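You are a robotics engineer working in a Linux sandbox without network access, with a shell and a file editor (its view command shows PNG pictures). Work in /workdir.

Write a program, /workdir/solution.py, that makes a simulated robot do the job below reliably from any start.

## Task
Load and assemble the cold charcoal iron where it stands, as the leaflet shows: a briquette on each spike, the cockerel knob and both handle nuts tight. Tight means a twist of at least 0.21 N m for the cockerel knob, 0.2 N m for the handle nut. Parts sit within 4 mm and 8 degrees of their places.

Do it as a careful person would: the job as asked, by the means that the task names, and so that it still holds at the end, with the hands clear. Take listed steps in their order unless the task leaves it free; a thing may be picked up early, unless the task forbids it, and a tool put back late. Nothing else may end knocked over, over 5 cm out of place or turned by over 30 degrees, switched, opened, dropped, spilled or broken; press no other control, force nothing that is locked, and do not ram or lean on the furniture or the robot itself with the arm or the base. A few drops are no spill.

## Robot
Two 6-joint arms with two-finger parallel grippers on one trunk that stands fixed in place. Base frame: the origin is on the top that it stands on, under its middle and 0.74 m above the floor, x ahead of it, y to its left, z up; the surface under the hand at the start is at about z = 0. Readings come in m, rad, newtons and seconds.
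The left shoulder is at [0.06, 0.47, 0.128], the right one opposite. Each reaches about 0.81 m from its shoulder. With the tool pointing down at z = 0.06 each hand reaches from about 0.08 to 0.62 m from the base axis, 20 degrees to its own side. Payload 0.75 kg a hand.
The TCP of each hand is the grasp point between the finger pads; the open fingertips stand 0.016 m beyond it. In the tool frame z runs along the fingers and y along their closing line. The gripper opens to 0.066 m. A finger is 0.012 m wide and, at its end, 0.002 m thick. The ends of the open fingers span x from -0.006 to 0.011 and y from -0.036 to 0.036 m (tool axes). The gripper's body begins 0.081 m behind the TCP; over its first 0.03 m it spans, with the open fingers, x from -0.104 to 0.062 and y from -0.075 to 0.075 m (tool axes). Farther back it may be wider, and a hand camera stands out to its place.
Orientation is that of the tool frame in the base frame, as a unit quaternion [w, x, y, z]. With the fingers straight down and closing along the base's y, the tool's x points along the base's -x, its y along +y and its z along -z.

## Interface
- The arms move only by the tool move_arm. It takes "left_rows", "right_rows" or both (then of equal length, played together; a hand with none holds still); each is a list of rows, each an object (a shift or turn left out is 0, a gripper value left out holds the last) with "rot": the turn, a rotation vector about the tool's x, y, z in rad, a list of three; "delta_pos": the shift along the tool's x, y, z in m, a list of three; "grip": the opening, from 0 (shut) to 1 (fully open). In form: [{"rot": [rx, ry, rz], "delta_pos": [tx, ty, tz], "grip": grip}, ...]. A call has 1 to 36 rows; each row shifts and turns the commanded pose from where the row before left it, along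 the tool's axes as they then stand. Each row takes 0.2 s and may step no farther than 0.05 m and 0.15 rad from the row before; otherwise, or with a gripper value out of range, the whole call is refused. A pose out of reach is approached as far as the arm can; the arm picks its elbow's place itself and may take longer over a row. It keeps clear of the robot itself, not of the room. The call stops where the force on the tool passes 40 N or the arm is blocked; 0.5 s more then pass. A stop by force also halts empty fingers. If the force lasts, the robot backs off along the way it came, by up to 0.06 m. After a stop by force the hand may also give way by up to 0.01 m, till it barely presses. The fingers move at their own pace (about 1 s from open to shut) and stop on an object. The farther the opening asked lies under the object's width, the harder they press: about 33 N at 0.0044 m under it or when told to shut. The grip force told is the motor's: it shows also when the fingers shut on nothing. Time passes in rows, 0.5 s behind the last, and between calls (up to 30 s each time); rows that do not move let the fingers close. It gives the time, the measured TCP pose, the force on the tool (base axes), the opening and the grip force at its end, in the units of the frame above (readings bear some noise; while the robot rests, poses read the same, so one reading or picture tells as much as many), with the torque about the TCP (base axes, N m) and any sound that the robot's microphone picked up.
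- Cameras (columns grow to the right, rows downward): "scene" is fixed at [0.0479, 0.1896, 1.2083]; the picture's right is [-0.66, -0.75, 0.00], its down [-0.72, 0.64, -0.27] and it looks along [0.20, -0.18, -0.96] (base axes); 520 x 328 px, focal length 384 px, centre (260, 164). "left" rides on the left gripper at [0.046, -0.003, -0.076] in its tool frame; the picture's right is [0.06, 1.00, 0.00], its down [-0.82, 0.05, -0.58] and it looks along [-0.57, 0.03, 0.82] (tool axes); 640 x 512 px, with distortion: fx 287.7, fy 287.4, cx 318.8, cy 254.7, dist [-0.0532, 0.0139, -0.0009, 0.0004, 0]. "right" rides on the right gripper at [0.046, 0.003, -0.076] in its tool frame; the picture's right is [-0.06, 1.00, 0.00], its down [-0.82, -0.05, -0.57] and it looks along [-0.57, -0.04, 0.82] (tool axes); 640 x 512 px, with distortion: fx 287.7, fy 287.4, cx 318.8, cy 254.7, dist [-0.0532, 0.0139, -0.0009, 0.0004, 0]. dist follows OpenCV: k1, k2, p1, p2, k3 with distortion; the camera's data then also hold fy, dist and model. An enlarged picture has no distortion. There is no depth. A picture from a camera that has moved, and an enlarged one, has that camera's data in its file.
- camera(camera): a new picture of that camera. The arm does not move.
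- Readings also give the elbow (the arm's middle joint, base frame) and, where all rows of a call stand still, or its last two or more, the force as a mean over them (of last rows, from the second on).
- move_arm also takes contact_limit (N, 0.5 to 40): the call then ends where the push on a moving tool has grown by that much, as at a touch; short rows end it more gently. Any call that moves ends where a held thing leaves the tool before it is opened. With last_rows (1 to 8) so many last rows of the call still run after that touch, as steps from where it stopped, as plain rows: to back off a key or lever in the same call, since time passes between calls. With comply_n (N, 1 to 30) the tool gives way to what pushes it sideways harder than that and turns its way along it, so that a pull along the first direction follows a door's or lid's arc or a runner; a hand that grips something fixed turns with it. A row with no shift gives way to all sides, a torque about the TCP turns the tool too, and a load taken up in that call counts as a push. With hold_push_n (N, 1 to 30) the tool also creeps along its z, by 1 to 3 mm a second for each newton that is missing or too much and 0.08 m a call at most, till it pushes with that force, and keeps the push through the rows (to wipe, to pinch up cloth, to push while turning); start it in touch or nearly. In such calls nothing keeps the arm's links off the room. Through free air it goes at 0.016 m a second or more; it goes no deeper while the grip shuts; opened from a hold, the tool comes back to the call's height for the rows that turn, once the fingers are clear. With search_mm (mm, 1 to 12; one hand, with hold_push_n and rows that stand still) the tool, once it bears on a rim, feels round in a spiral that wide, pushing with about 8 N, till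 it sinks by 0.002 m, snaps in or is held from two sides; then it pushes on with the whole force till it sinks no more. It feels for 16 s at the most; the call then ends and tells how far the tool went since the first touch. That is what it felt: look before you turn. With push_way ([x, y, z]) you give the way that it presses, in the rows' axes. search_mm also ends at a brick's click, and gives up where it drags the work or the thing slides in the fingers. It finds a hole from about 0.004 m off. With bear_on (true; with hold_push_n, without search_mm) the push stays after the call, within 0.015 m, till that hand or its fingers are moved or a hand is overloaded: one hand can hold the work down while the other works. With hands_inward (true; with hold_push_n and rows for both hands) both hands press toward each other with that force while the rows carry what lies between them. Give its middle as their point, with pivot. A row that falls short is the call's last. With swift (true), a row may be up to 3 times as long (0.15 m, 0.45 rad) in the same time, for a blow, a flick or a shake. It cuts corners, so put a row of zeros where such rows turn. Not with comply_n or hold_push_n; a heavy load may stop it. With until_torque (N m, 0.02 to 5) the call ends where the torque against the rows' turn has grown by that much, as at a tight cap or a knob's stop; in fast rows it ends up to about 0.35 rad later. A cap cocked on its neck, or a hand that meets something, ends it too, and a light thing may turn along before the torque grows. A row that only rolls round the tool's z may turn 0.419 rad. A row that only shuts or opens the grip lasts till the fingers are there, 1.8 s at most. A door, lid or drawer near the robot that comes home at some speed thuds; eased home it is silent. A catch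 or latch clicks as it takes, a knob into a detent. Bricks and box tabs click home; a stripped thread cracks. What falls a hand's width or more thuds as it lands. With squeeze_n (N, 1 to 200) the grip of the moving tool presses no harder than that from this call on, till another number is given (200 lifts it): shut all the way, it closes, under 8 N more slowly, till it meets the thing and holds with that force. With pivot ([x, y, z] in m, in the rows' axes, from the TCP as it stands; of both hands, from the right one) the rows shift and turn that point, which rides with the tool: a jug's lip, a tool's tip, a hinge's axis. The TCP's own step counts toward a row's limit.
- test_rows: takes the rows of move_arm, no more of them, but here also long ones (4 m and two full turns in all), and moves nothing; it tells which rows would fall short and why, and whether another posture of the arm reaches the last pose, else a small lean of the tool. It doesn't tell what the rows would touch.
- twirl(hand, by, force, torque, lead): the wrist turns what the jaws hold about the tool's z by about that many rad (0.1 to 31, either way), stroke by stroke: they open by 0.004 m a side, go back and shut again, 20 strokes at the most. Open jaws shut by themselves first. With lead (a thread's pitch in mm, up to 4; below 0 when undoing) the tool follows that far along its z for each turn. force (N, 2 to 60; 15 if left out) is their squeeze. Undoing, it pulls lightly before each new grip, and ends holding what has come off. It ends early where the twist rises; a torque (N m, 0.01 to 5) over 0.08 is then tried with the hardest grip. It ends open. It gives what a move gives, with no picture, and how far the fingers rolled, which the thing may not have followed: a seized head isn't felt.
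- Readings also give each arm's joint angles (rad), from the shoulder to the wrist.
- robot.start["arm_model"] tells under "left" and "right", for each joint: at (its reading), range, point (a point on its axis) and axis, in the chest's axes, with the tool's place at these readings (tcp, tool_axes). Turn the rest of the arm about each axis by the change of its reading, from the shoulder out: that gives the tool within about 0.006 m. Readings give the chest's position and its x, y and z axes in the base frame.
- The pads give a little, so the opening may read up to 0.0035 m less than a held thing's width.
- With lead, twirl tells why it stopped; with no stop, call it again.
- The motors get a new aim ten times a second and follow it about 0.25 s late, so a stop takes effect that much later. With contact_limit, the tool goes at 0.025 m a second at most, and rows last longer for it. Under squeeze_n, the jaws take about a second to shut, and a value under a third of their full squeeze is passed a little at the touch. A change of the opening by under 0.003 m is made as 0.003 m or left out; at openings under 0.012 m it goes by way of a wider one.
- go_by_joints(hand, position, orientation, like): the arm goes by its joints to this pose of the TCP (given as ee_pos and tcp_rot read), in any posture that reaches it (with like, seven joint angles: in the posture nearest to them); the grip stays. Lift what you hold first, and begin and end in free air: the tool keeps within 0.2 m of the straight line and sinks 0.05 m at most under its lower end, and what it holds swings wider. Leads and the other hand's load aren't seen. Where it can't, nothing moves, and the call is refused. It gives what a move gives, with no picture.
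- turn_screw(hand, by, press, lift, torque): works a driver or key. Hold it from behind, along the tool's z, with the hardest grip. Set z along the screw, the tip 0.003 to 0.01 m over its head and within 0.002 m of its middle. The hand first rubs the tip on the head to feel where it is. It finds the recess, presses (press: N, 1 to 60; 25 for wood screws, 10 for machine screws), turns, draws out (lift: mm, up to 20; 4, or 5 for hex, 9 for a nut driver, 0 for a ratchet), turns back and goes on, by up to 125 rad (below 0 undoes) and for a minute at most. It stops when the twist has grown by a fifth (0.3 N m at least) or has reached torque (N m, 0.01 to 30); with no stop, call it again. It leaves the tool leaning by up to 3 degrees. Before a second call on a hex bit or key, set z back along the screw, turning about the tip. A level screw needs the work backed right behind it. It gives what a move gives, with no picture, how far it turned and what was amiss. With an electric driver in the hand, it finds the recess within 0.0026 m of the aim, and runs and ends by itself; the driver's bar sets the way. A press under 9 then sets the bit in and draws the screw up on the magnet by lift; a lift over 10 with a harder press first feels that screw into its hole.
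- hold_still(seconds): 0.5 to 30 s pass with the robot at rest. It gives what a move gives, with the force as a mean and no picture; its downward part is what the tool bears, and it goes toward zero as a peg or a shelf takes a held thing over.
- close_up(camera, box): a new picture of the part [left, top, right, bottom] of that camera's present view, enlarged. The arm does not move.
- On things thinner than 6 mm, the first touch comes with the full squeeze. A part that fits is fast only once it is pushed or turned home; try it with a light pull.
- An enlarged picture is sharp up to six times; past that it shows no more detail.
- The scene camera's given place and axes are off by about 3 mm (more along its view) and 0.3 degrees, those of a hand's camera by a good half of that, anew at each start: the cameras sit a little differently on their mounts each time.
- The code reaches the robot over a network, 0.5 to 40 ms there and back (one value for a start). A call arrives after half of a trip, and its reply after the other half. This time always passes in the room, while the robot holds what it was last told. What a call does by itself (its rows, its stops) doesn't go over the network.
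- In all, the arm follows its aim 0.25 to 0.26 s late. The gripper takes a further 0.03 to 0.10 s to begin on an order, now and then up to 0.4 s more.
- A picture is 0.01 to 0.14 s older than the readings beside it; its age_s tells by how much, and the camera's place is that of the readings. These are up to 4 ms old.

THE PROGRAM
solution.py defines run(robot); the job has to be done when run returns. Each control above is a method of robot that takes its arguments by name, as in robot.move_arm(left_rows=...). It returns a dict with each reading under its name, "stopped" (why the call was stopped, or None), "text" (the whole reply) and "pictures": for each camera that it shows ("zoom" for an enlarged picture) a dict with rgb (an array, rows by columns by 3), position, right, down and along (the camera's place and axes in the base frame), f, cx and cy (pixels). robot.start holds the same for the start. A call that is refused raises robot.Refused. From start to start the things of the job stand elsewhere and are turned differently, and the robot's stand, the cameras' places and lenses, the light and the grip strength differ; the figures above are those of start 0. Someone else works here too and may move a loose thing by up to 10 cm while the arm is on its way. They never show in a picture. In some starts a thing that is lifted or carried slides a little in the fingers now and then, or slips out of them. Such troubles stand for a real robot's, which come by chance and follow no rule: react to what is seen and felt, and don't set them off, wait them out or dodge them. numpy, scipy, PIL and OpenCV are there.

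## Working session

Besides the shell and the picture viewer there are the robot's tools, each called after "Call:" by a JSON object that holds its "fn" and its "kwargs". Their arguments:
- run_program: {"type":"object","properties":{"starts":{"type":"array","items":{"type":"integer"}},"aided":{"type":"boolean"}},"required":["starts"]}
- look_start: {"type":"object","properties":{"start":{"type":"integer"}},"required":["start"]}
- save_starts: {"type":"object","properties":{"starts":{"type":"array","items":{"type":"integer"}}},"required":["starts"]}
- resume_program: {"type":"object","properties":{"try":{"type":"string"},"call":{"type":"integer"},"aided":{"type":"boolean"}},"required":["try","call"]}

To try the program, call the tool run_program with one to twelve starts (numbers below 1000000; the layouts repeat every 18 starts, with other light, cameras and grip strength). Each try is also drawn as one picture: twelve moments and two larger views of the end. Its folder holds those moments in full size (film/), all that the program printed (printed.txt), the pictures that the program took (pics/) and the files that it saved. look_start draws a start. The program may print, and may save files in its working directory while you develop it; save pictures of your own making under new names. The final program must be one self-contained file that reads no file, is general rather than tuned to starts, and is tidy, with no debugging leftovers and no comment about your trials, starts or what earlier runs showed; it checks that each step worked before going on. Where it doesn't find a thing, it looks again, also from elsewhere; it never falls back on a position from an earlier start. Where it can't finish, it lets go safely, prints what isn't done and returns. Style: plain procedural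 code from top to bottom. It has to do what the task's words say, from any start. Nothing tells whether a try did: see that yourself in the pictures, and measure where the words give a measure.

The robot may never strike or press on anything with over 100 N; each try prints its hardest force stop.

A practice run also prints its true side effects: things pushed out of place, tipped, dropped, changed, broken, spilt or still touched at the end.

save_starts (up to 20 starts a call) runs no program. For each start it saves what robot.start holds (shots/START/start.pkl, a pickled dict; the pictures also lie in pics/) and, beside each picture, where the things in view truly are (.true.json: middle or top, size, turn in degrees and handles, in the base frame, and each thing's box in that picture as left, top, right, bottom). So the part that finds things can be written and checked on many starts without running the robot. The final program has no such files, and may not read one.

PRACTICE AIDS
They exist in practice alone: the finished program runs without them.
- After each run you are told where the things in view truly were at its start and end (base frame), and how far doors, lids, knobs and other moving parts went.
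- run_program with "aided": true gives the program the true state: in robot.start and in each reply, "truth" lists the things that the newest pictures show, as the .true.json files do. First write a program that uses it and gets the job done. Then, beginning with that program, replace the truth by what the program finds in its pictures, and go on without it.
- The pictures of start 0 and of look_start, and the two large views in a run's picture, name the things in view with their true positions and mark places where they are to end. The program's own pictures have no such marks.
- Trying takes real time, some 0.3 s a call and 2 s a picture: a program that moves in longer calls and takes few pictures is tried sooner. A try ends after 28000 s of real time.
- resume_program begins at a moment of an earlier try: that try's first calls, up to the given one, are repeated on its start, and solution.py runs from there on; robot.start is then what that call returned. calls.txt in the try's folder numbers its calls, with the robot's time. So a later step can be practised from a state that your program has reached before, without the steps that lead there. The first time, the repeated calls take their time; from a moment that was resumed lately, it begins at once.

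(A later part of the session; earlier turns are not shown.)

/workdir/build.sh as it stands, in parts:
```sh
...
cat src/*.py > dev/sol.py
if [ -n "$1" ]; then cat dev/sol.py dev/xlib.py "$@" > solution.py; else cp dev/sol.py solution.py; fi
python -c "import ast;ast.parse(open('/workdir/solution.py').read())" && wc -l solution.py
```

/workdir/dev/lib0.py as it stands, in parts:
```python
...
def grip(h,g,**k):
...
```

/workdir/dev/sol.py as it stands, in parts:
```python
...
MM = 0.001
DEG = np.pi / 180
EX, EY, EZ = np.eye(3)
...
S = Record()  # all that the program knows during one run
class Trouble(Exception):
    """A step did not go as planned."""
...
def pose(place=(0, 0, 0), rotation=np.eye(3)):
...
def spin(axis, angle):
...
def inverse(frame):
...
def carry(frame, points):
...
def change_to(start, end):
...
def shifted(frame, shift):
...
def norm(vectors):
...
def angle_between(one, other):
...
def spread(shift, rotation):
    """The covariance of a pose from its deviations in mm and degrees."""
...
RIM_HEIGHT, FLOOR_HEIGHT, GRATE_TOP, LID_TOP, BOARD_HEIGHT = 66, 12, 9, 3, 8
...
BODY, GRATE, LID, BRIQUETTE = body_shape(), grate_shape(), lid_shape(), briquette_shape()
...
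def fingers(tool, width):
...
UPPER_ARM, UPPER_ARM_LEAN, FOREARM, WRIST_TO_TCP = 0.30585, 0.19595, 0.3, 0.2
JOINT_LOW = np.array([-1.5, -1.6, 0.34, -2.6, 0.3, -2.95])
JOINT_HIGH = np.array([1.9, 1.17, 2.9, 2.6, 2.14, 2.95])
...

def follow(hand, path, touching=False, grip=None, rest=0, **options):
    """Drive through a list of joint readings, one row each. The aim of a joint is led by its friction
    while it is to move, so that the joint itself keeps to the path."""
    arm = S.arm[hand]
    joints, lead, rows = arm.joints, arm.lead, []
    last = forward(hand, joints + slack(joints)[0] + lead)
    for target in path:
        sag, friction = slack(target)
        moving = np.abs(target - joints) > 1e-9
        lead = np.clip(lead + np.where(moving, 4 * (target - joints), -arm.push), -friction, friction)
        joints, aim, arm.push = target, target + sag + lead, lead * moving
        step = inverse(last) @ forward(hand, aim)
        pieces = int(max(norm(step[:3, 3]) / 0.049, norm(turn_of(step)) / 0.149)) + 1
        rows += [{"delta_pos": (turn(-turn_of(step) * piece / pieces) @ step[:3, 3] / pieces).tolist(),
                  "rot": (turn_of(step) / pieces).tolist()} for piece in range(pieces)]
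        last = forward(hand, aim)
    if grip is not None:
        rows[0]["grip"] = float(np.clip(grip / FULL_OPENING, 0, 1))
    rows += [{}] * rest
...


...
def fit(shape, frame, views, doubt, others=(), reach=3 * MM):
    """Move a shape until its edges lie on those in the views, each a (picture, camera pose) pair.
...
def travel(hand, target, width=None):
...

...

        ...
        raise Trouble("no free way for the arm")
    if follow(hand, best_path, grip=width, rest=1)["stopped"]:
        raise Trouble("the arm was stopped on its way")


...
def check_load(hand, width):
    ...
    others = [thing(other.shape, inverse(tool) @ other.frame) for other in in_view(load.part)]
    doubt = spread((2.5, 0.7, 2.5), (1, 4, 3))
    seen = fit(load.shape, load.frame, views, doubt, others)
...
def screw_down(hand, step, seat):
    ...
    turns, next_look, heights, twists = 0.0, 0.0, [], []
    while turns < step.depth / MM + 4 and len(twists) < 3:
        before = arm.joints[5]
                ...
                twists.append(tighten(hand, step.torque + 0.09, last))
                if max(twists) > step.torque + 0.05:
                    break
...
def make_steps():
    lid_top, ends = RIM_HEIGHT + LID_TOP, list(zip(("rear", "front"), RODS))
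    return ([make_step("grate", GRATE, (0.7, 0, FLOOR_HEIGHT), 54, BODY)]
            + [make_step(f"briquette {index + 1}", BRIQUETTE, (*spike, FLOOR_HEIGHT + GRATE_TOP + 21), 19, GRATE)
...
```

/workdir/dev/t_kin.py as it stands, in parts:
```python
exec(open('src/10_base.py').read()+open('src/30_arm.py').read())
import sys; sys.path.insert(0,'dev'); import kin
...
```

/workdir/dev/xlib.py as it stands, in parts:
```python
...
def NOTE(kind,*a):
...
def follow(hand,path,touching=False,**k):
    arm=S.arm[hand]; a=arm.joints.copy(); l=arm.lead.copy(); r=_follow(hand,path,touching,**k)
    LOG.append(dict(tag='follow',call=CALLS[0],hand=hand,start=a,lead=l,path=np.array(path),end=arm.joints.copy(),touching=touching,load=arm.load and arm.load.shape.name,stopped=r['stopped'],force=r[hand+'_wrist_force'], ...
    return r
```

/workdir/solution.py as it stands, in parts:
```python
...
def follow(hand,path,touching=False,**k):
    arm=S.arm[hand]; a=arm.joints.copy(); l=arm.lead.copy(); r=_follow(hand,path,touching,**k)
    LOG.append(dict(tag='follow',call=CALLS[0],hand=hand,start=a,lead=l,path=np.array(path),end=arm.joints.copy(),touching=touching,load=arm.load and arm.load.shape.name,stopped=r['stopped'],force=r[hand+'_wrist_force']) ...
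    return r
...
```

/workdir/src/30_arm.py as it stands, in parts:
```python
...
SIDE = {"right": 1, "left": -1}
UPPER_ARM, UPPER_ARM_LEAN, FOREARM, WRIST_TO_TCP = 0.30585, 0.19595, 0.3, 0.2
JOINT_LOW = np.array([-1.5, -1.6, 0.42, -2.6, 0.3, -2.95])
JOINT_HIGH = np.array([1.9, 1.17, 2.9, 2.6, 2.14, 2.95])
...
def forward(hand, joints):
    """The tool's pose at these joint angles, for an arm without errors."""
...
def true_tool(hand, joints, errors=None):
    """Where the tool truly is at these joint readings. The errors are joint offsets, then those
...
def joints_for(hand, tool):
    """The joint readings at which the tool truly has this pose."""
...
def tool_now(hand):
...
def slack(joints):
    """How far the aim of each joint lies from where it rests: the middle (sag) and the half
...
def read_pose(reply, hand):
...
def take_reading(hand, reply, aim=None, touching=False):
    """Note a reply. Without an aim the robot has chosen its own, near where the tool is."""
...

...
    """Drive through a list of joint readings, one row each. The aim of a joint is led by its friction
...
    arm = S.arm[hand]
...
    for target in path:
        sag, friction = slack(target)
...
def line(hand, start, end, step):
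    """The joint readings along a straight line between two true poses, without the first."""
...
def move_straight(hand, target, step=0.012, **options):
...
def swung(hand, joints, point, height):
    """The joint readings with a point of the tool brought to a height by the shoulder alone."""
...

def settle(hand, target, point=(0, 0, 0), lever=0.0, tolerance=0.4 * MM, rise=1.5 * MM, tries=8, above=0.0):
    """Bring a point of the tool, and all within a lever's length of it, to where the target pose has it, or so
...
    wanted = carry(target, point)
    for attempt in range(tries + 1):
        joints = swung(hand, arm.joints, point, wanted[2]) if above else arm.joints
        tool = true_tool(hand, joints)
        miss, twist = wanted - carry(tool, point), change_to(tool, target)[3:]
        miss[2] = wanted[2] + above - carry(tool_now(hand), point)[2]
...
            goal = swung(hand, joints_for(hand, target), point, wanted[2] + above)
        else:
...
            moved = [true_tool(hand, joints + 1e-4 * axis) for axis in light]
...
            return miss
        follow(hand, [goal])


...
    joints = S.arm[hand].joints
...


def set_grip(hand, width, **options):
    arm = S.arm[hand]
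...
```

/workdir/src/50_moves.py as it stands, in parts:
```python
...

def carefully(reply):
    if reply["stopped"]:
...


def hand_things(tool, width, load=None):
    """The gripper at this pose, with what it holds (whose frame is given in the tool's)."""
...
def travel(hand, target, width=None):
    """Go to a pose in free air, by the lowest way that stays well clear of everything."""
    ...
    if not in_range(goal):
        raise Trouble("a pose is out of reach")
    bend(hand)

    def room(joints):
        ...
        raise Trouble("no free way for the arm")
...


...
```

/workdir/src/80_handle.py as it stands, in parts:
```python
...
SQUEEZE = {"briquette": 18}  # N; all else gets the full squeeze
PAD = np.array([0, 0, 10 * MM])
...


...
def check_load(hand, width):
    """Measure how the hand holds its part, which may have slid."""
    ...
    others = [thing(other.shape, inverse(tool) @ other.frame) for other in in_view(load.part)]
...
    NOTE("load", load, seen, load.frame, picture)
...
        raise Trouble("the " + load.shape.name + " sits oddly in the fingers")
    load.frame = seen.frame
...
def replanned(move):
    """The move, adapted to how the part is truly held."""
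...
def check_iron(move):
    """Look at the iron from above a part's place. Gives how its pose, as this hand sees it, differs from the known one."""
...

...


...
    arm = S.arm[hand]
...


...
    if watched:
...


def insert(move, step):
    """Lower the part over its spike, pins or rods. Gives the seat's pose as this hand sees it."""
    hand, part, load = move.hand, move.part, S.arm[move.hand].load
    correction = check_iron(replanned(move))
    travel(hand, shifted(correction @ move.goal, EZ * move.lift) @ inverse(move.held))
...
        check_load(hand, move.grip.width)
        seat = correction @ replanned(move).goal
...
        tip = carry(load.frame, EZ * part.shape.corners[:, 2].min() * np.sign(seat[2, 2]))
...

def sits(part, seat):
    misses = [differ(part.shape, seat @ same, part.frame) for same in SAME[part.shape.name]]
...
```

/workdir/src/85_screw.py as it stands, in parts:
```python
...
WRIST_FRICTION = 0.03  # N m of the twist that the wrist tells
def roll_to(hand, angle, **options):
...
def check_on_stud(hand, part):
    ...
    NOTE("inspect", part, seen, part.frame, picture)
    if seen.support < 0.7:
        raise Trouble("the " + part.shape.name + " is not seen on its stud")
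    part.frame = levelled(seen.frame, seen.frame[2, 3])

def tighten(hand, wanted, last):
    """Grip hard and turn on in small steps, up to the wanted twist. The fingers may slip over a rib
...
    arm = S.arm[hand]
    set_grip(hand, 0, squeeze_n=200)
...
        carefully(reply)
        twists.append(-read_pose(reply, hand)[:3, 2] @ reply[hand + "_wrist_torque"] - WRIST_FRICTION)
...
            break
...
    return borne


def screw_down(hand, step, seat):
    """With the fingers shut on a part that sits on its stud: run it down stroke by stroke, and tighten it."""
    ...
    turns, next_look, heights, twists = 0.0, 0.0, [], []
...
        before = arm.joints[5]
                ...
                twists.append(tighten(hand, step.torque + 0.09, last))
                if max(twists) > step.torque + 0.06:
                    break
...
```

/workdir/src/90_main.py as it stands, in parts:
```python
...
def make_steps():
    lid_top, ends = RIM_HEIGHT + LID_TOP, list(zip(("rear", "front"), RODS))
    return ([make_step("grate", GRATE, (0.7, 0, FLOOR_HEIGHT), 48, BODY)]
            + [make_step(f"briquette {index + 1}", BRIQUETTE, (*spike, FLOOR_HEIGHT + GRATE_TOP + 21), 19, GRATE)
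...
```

```bash
cd /workdir && export OMP_NUM_THREADS=1 OPENBLAS_NUM_THREADS=1 && python - <<'E'
import re
def sub(f,a,b,n=1):
    s=open(f).read(); assert s.count(a)>=1,(f,a); open(f,'w').write(s.replace(a,b) if n==0 else s.replace(a,b,n))
A='src/30_arm.py'
sub(A,'JOINT_LOW = np.array([-1.5, -1.6, 0.34,','JOINT_LOW = np.array([-1.5, -1.6, 0.42,')
sub(A,'''def follow(hand, path, touching=False, grip=None, rest=0, **options):
    """Drive through a list of joint readings, one row each. The aim of a joint is led by its friction
    while it is to move, so that the joint itself keeps to the path."""
    arm = S.arm[hand]
    joints, lead, rows = arm.joints, arm.lead, []
    last = forward(hand, joints + slack(joints)[0] + lead)
''','''def follow(hand, path, touching=False, grip=None, rest=0, relaxed=False, **options):
    """Drive through a list of joint readings, one row each. The aim of a joint is led by its friction
    while it is to move, so that the joint itself keeps to the path. Relaxed, the other joints cease to press."""
    arm = S.arm[hand]
    joints, lead, rows = arm.joints, arm.push if relaxed else arm.lead, []
    last = forward(hand, joints + slack(joints)[0] + arm.lead)
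''')
s=open(A).read()
i=s.index('def settle('); j=s.index('def set_grip(')
s=s[:i]+'''def settle(hand, target, point=(0, 0, 0), lever=0.0, tolerance=0.4 * MM, rise=1.5 * MM, tries=8, above=0.0):
    """Bring a point of the tool, and all within a lever's length of it, to where the target pose has it, or so
    far above that the shoulder alone will lower it there. Each joint that moves ends a little off, so the last
    millimetres sideways are left to as few of the light joints as possible. Gives the miss that is left."""
    arm, point, lever = S.arm[hand], np.array(point, float), max(lever, 15 * MM)
    wanted = carry(target, point)
    for attempt in range(tries + 1):
        joints = swung(hand, arm.joints, point, wanted[2]) if above else arm.joints
        tool = true_tool(hand, joints)
        miss, twist = wanted - carry(tool, point), change_to(tool, target)[3:]
        miss[2] = wanted[2] + above - carry(tool_now(hand), point)[2]
        if abs(miss[2]) > rise or norm(miss[:2]) > 3.5 * MM or norm(twist[:2]) > 1.5 * DEG:
            goal = swung(hand, joints_for(hand, target), point, wanted[2] + above)
        else:
            light = np.eye(6)[[0 if norm(miss[:2]) > 2 * MM or joints[4] < 0.7 else 3, 4, 5]]
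            moved = [true_tool(hand, joints + 1e-4 * axis) for axis in light]
            effect = np.array([np.r_[(carry(one, point) - carry(tool, point))[:2], lever * change_to(tool, one)[5]]
                               for one in moved]) / 1e-4
            change = np.linalg.lstsq(effect.T, np.r_[miss[:2], lever * twist[2]], rcond=0.02)[0]
            goal = arm.joints + change * (np.abs(change) * norm(effect) > tolerance) @ light
        if attempt == tries or np.array_equal(goal, arm.joints):
            return miss
        follow(hand, [goal])


def bend(hand):
    """Bend an outstretched arm by its joints, as a move of the tool from there may take the elbow the wrong way."""
    joints = S.arm[hand].joints
    if joints[2] < JOINT_LOW[2] - 0.03:
        joints = joints + np.array([0, -0.5, 1, 0, -0.5, 0]) * (0.65 - joints[2])
        tool = forward(hand, joints)
        take_reading(hand, S.robot.go_by_joints(hand=hand, position=tool[:3, 3].tolist(), like=np.insert(joints, 2, 0).tolist(),
                                                orientation=np.roll(Rotation.from_matrix(tool[:3, :3]).as_quat(), 1).tolist()))


'''+s[j:]
open(A,'w').write(s.rstrip('\n')+'\n')
M='src/50_moves.py'
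sub(M,'''        raise Trouble("a pose is out of reach")
''','''        raise Trouble("a pose is out of reach")
    bend(hand)
''')
sub(M,'''    if follow(hand, best_path, grip=width, rest=1)["stopped"]:
        raise Trouble("the arm was stopped on its way")
''','''    carefully(follow(hand, best_path, grip=width, rest=1))
''')
H='src/80_handle.py'
sub(H,'''def carefully(reply):
    if reply["stopped"]:
        raise Trouble("the arm was stopped: " + str(reply["stopped"]))


''','')
sub(M,'def hand_things(','''def carefully(reply):
    if reply["stopped"]:
        raise Trouble(reply["stopped"])


def hand_things(''')
sub(H,'''PAD = np.array([0, 0, 10 * MM])
''','''PAD = np.array([0, 0, 10 * MM])
# The ways that a part may slide in the fingers.
SLIDES = [pose(PAD) @ spin(axis, angle * DEG) @ pose(-PAD) for axis, angles in ((EY, (6, 14, 25)), (EZ, (7,)))
          for angle in np.r_[angles, np.negative(angles)]] + [pose(way * 5 * MM) for way in (EX, -EX, EZ, -EZ)]
''')
s=open(H).read()
i=s.index('    doubt = spread((2.5, 0.7, 2.5), (1, 4, 3))'); j=s.index('    NOTE("load"')
s=s[:i]+'''    seen = fit(load.shape, load.frame, views, spread((2.5, 0.7, 2.5), (1, 4, 3)), others)
    for _ in range(4):
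        slid = [fit(load.shape, slide @ seen.frame, views, spread((4, 1, 4), (3, 5, 5)), others, 4 * MM + 0.03 * load.shape.radius)
                for slide in SLIDES if seen.support < 0.87]
        seen = max([seen] + slid, key=lambda other: other.length * (other.support - 0.5))
'''+s[j:]
s=s.replace('''    if seen.support < 0.7:
        raise Trouble("the " + load.shape.name + " sits oddly''','''    if seen.support < 0.75:
        raise Trouble("the " + load.shape.name + " sits oddly''')
i=s.index('def lower('); j=s.index('def sits(')
s=s[:i]+'''def lower(hand, target):
    """Go down to a pose, once more with a deeper aim if the arm stays a little short of it."""
    carefully(move_straight(hand, target, 0.006, touching=True))
    if 2 * MM < tool_now(hand)[2, 3] - target[2, 3] < 8 * MM:
        carefully(move_straight(hand, shifted(target, -EZ * 2 * MM), 0.006, touching=True))


def swing_down(hand, tip, height):
    """Lower a point of the tool to a height by the shoulder alone, which keeps it best in line."""
    arm = S.arm[hand]
    carefully(follow(hand, np.linspace(arm.joints, swung(hand, arm.joints, tip, height), 4)[1:], touching=True))
    if carry(tool_now(hand), tip)[2] - height > 3 * MM:
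        carefully(follow(hand, [swung(hand, arm.joints, tip, height - 2 * MM)], touching=True))


def is_down(move, height, watched):
    """Whether the held part has come down to a height. A watched one is seen not to have caught and tipped."""
    load = S.arm[move.hand].load
    before = load.frame
    if watched:
        check_load(move.hand, move.grip.width)
    tipped = angle_between(before[:3, 2], load.frame[:3, 2]) * load.shape.radius > 3.5 * MM
    return (tool_now(move.hand) @ load.frame)[2, 3] < height and not tipped


def insert(move, step):
    """Lower the part over its spike, pins or rods. Gives the seat's pose as this hand sees it."""
    hand, part, load = move.hand, move.part, S.arm[move.hand].load
    correction = check_iron(replanned(move))
    travel(hand, shifted(correction @ move.goal, EZ * move.lift) @ inverse(move.held))
    large = part.shape.radius > 50 * MM
    for aside in np.array([(0, 0, 0), (0, 0, 0), (0, 0, 0), (1.5, 0, 0), (-1.5, 0, 0), (0, 1.5, 0), (0, -1.5, 0)]) * MM:
        check_load(hand, move.grip.width)
        seat = correction @ replanned(move).goal
        tool = shifted(seat, aside) @ inverse(load.frame)
        tip = carry(load.frame, EZ * part.shape.corners[:, 2].min() * np.sign(seat[2, 2]))
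        carefully(move_straight(hand, shifted(tool, EZ * (step.depth + 6 * MM)), 0.008))
        miss = settle(hand, shifted(tool, EZ * step.depth), tip, part.shape.radius * large, rise=3.5 * MM, above=6 * MM)
        swing_down(hand, tip, carry(tool, tip)[2] + step.depth - (7 if step.torque else 8) * MM)
        NOTE("entry", part, miss, carry(tool_now(hand), tip) - carry(tool, tip) - EZ * step.depth)
        if is_down(move, seat[2, 3] + step.depth - 3 * MM, large or step.torque > 0):
            if step.torque:
                return seat
            lower(hand, shifted(tool, -EZ * 1 * MM))
            NOTE("seat", part, change_to(tool, tool_now(hand)))
            if is_down(move, seat[2, 3] + 4 * MM, large):
                return seat
        carefully(move_straight(hand, shifted(tool, EZ * (step.depth + 9 * MM)), 0.006))
    S.iron_in_doubt = True
    raise Trouble("the " + part.shape.name + " does not go in")


'''+s[j:]
open(H,'w').write(s)
sub('src/90_main.py','(0.7, 0, FLOOR_HEIGHT), 54, BODY','(0.7, 0, FLOOR_HEIGHT), 48, BODY')
W='src/85_screw.py'
s=open(W).read()
i=s.index('def tighten('); j=s.index('def screw_down(')
s=s[:i]+'''def tighten(hand, wanted, last):
    """Grip hard and turn on in small steps, up to the wanted twist. The fingers may slip over a rib
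    before they hold best, but must not wander off the part. Gives the twist that the part has borne."""
    arm = S.arm[hand]
    set_grip(hand, 0, squeeze_n=200)
    start, place, twists, borne = arm.joints[5], tool_now(hand)[:3, 3], [0.0], 0.0
    for angle in np.arange(0.03, min(0.55, abs(last - start)), 0.022):
        reply = roll_to(hand, start + SIDE[hand] * angle, touching=True, relaxed=len(twists) == 1, rest=2)
        carefully(reply)
        twists.append(-read_pose(reply, hand)[:3, 2] @ reply[hand + "_wrist_torque"] - WRIST_FRICTION)
        borne = max(borne, sum(twists[-2:]) / 2)
        if borne > wanted or norm(tool_now(hand)[:3, 3] - place) > 2.5 * MM:
            break
    NOTE("tighten", str(np.round(twists, 2).tolist()), change_to(pose(place), tool_now(hand))[:3] @ tool_now(hand)[:3, :3], "%.1f" % reply[hand + "_grip_force"])
    return borne


'''+s[j:]
s=s.replace('len(twists) < 3:','len(twists) < 4:').replace('if max(twists) > step.torque + 0.05:','if max(twists) > step.torque + 0.06:')
open(W,'w').write(s)
X='dev/xlib.py'
sub(X,"force=r[hand+'_wrist_force']))","force=r[hand+'_wrist_force'],torque=r[hand+'_wrist_torque'],width=arm.width))")
E
sed -n '/^def screw_down/,/^def screw_again/p' src/85_screw.py; cat dev/t14.py; ls tmp/world*
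```

```text
def screw_down(hand, step, seat):
    """With the fingers shut on a part that sits on its stud: run it down stroke by stroke, and tighten it."""
    arm, part = S.arm[hand], step.part
    first, last = stroke_ends(hand, around(hand, part, seat[:3, 3] + EZ * 2 * MM), obstacles(part))
    if abs(last - first) < 0.5:
        raise Trouble("there is no room to turn the " + part.shape.name)
    turns, next_look, heights, twists = 0.0, 0.0, [], []
    while turns < step.depth / MM + 4 and len(twists) < 4:
        before = arm.joints[5]
        stopped = roll_to(hand, last, touching=True, until_torque=0.1)["stopped"]
        part.frame = part.frame @ spin(EZ, -abs(arm.joints[5] - before))
        turns += abs(arm.joints[5] - before) / (2 * np.pi)
        set_grip(hand, STROKE_OPENING)
        roll_to(hand, first)
        if stopped or turns > next_look:
            check_on_stud(hand, part)
            next_look, height = turns + 0.8, part.frame[2, 3] - seat[2, 3]
            NOTE("turns %.2f" % turns, height)
            heights.append(height)
            place = np.r_[part.frame[:2, 3], seat[2, 3] + max(height - 2 * MM, 0.5 * MM)]
            settle(hand, around(hand, part, place), PAD, tolerance=0.7 * MM, rise=2.5 * MM, tries=4)
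            at_rest = len(heights) > 2 and heights[-3] - height < 0.5 * MM
            if height > 3 * MM and at_rest:
                raise Trouble("the " + part.shape.name + " does not go down its thread")
            if height < 3 * MM and (stopped or at_rest):
                twists.append(tighten(hand, step.torque + 0.09, last))
                if max(twists) > step.torque + 0.06:
                    break
                continue
        set_grip(hand, 0, squeeze_n=22)
    set_grip(hand, STROKE_OPENING)
    step.twist = max(twists + [step.twist])
    rise(hand, 30 * MM)


def screw_again(step):
from v import *
def advance(upto):
    steps=make_steps()
    for step in steps[:upto]:
        p=loose(step.shape)[0]; p.frame=S.body.frame@step.seat; p.placed=True
    return steps[upto]
def why(part):
    print(part.shape.name,show(part.frame),'axis',part.frame[:3,2],'leaflet gap',gap([part],[S.leaflet]))
    for h in HANDS:
      out=[]
      for g in GRIPS[part.shape.name]:
        best=None
        for same in SAME[part.shape.name]:
            T=part.frame@same@g.frame
            if strain(h,T,HOVER)<np.inf:
                o=obstacles(part); a=gap(fingers(T,g.width+8*MM),o,0.02)*1000; b=gap([thing(PALM,T)],o+[part],0.02)*1000
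                sc=min(a-1.2,b-6)
                if best is None or sc>best[0]: best=(sc,g.pitch,a,b)
        if best and best[0]>-8: out.append('%d:%.0f/%.0f'%best[1:])
      print(h,' '.join(out))
if __name__=='__main__':
  world(14); step=advance(9); p=[p for p in loose(POST) if not is_upright(p)][0]; why(p)
  world(8); step=advance(8); why(loose(KNOB)[0])
  world(4); step=advance(12); print(hands_for(step)); 
  for z in (0,17,26,35,43): print(z,joints_for('left',tool_pose(carry(S.body.frame@step.seat,EZ*(12.5+z)*MM))))
tmp/world0.pkl
tmp/world10.pkl
tmp/world14.pkl
tmp/world3.pkl
tmp/world4.pkl
tmp/world6.pkl
tmp/world8.pkl
```

```bash
cd /workdir && ls && wc -l src/*.py && cat build.sh && cat dev/xf.py dev/xlib.py
```

```text
build.sh
dev
pics
runs
shots
solution.py
src
start0
tmp
   87 src/10_base.py
  216 src/20_shapes.py
  183 src/30_arm.py
  146 src/40_vision.py
   88 src/42_search.py
   59 src/45_calib.py
   90 src/50_moves.py
  107 src/60_survey.py
  162 src/62_find.py
  211 src/70_plan.py
  264 src/80_handle.py
  115 src/85_screw.py
   94 src/88_recover.py
  121 src/90_main.py
 1943 total
#!/bin/bash
# build.sh [experiment]: concatenates the sources (and an experiment that overrides run) into solution.py
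cd /workdir
cat src/*.py > dev/sol.py
if [ -n "$1" ]; then cat dev/sol.py dev/xlib.py "$@" > solution.py; else cp dev/sol.py solution.py; fi
python -c "import ast;ast.parse(open('/workdir/solution.py').read())" && wc -l solution.py
_run=run; T0=[0]
def SAVE(step): save([s is step for s in S.steps].index(True))
_survey=survey
def survey():
    _survey(); save('s'); detail('missing',[(s.name,missing(s)) for s,_ in STOCK if missing(s)])
_pf=pictures_from
def pictures_from(hand,tool):
    P=_pf(hand,tool)
    for p in P: LOG.append(dict(tag='view',call=CALLS[0],picture=Record(**{**vars(p),'image':cv2.imencode('.jpg',p.image,[1,93])[1]})))
    return P
_la=look_again
def look_again(place):
    save('l%d'%CALLS[0]); detail('look again at',None if place is None else place*1000); _la(place)
def run(robot):
    t=time.time()
    try: _run(Proxy(robot))
    finally: dump(); detail('real %.0f s, cpu %.0f s'%(time.time()-t,time.process_time()))


import pickle, time, os
np.set_printoptions(precision=1, suppress=True, linewidth=200)
LOG=[]; CALLS=[0]; TAG=['']
SHAPES={s.name:s for s in (BODY,GRATE,LID,BRIQUETTE,POST,HANDLE,NUT,KNOB,BOARD,LEAFLET,TRUNK,FINGER,PALM)}
class Pk(pickle.Pickler):
    def persistent_id(self,o):
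        if type(o) is Record and SHAPES.get(getattr(o,'name',None)) is o: return o.name
class Upk(pickle.Unpickler):
    def persistent_load(self,n): return SHAPES[n]
def dump():
    with open('log.pkl','wb') as f: Pk(f).dump(LOG)
def DEBUG(*a): pass
def dm(c): return np.r_[c[:3]*1000,c[3:]/DEG]
def say(*a): print('[%d]'%CALLS[0],*a)
def detail(*a):
    with open('detail.txt','a') as f: print('[%d]'%CALLS[0],*a,file=f)
def NOTE(kind,*a):
    if kind in('inspect','load','guide','placed'):
        t,seen,prior,p=a; hand=p.hand
        ok,jp=cv2.imencode('.jpg',p.image,[1,93])
        tool=true_tool(hand,p.joints); ref=inverse(tool) if kind=='load' else ORIGIN
        skip=[getattr(t,'part',t)]; ld=S.arm[hand].load
        oth=[thing(o.shape,ref@o.frame) for o in in_view(*skip,ld and ld.part)]+([thing(ld.shape,tool@ld.frame)] if ld and kind=='guide' else [])
        LOG.append(dict(tag=kind,call=CALLS[0],picture=Record(**{**vars(p),'image':jp}),camera=ref@camera_of(p),mount=camera_on(hand,ORIGIN),seen=thing(t.shape,seen.frame),prior=prior,support=seen.support,others=oth))
        detail(kind,t.shape.name,dm(change_to(prior,seen.frame)),'sup %.2f len %.0f'%(seen.support,seen.length*1000))
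    elif kind=='move':
        m=a[0]; detail('MOVE',m.part.shape.name,m.hand,'pitch',m.grip.pitch,'cost %.1f'%m.cost,(m.part.frame[:3,3]*1000).round(),'tilt %.0f'%(angle_between(m.part.frame[:3,2],EZ)/DEG),'FINAL' if m.final else '-> %s tilt %.0f'%((m.goal[:2,3]*1000).round(),angle_between(m.goal[:3,2],EZ)/DEG))
    else:
        detail(kind,*[dm(x) if getattr(x,'shape',0)==(6,) else x*1000 if isinstance(x,np.ndarray) else round(x*1000,1) if isinstance(x,float) else x.shape.name if isinstance(x,Record) else x for x in a])
class Proxy:
    def __init__(s,r): s._r=r; s.start=r.start; s.Refused=r.Refused
    def __getattr__(s,n):
        def call(*a,**k):
            CALLS[0]+=1; r=getattr(s._r,n)(*a,**k)
            if r.get('stopped'): detail('STOPPED',n,r['stopped'])
            if n=='twirl': detail('twirl',k,r['text'][:r['text'].find('left_ee_pos')][-400:])
            if r.get('sound'): detail('SOUND',r['sound'])
            return r
        return call
def save(name):
    with open('ck_%s.pkl'%name,'wb') as f: Pk(f).dump((CALLS[0],{k:v for k,v in vars(S).items() if k!='robot'}))
    detail('checkpoint',name)
def resume(robot,path):
    CALLS[0],st=Upk(open(path,'rb')).load()
    for k,v in st.items(): setattr(S,k,v)
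    S.robot=Proxy(robot)
_follow=follow
def follow(hand,path,touching=False,**k):
    arm=S.arm[hand]; a=arm.joints.copy(); l=arm.lead.copy(); r=_follow(hand,path,touching,**k)
    LOG.append(dict(tag='follow',call=CALLS[0],hand=hand,start=a,lead=l,path=np.array(path),end=arm.joints.copy(),touching=touching,load=arm.load and arm.load.shape.name,stopped=r['stopped'],force=r[hand+'_wrist_force'],torque=r[hand+'_wrist_torque'],width=arm.width))
    return r
```

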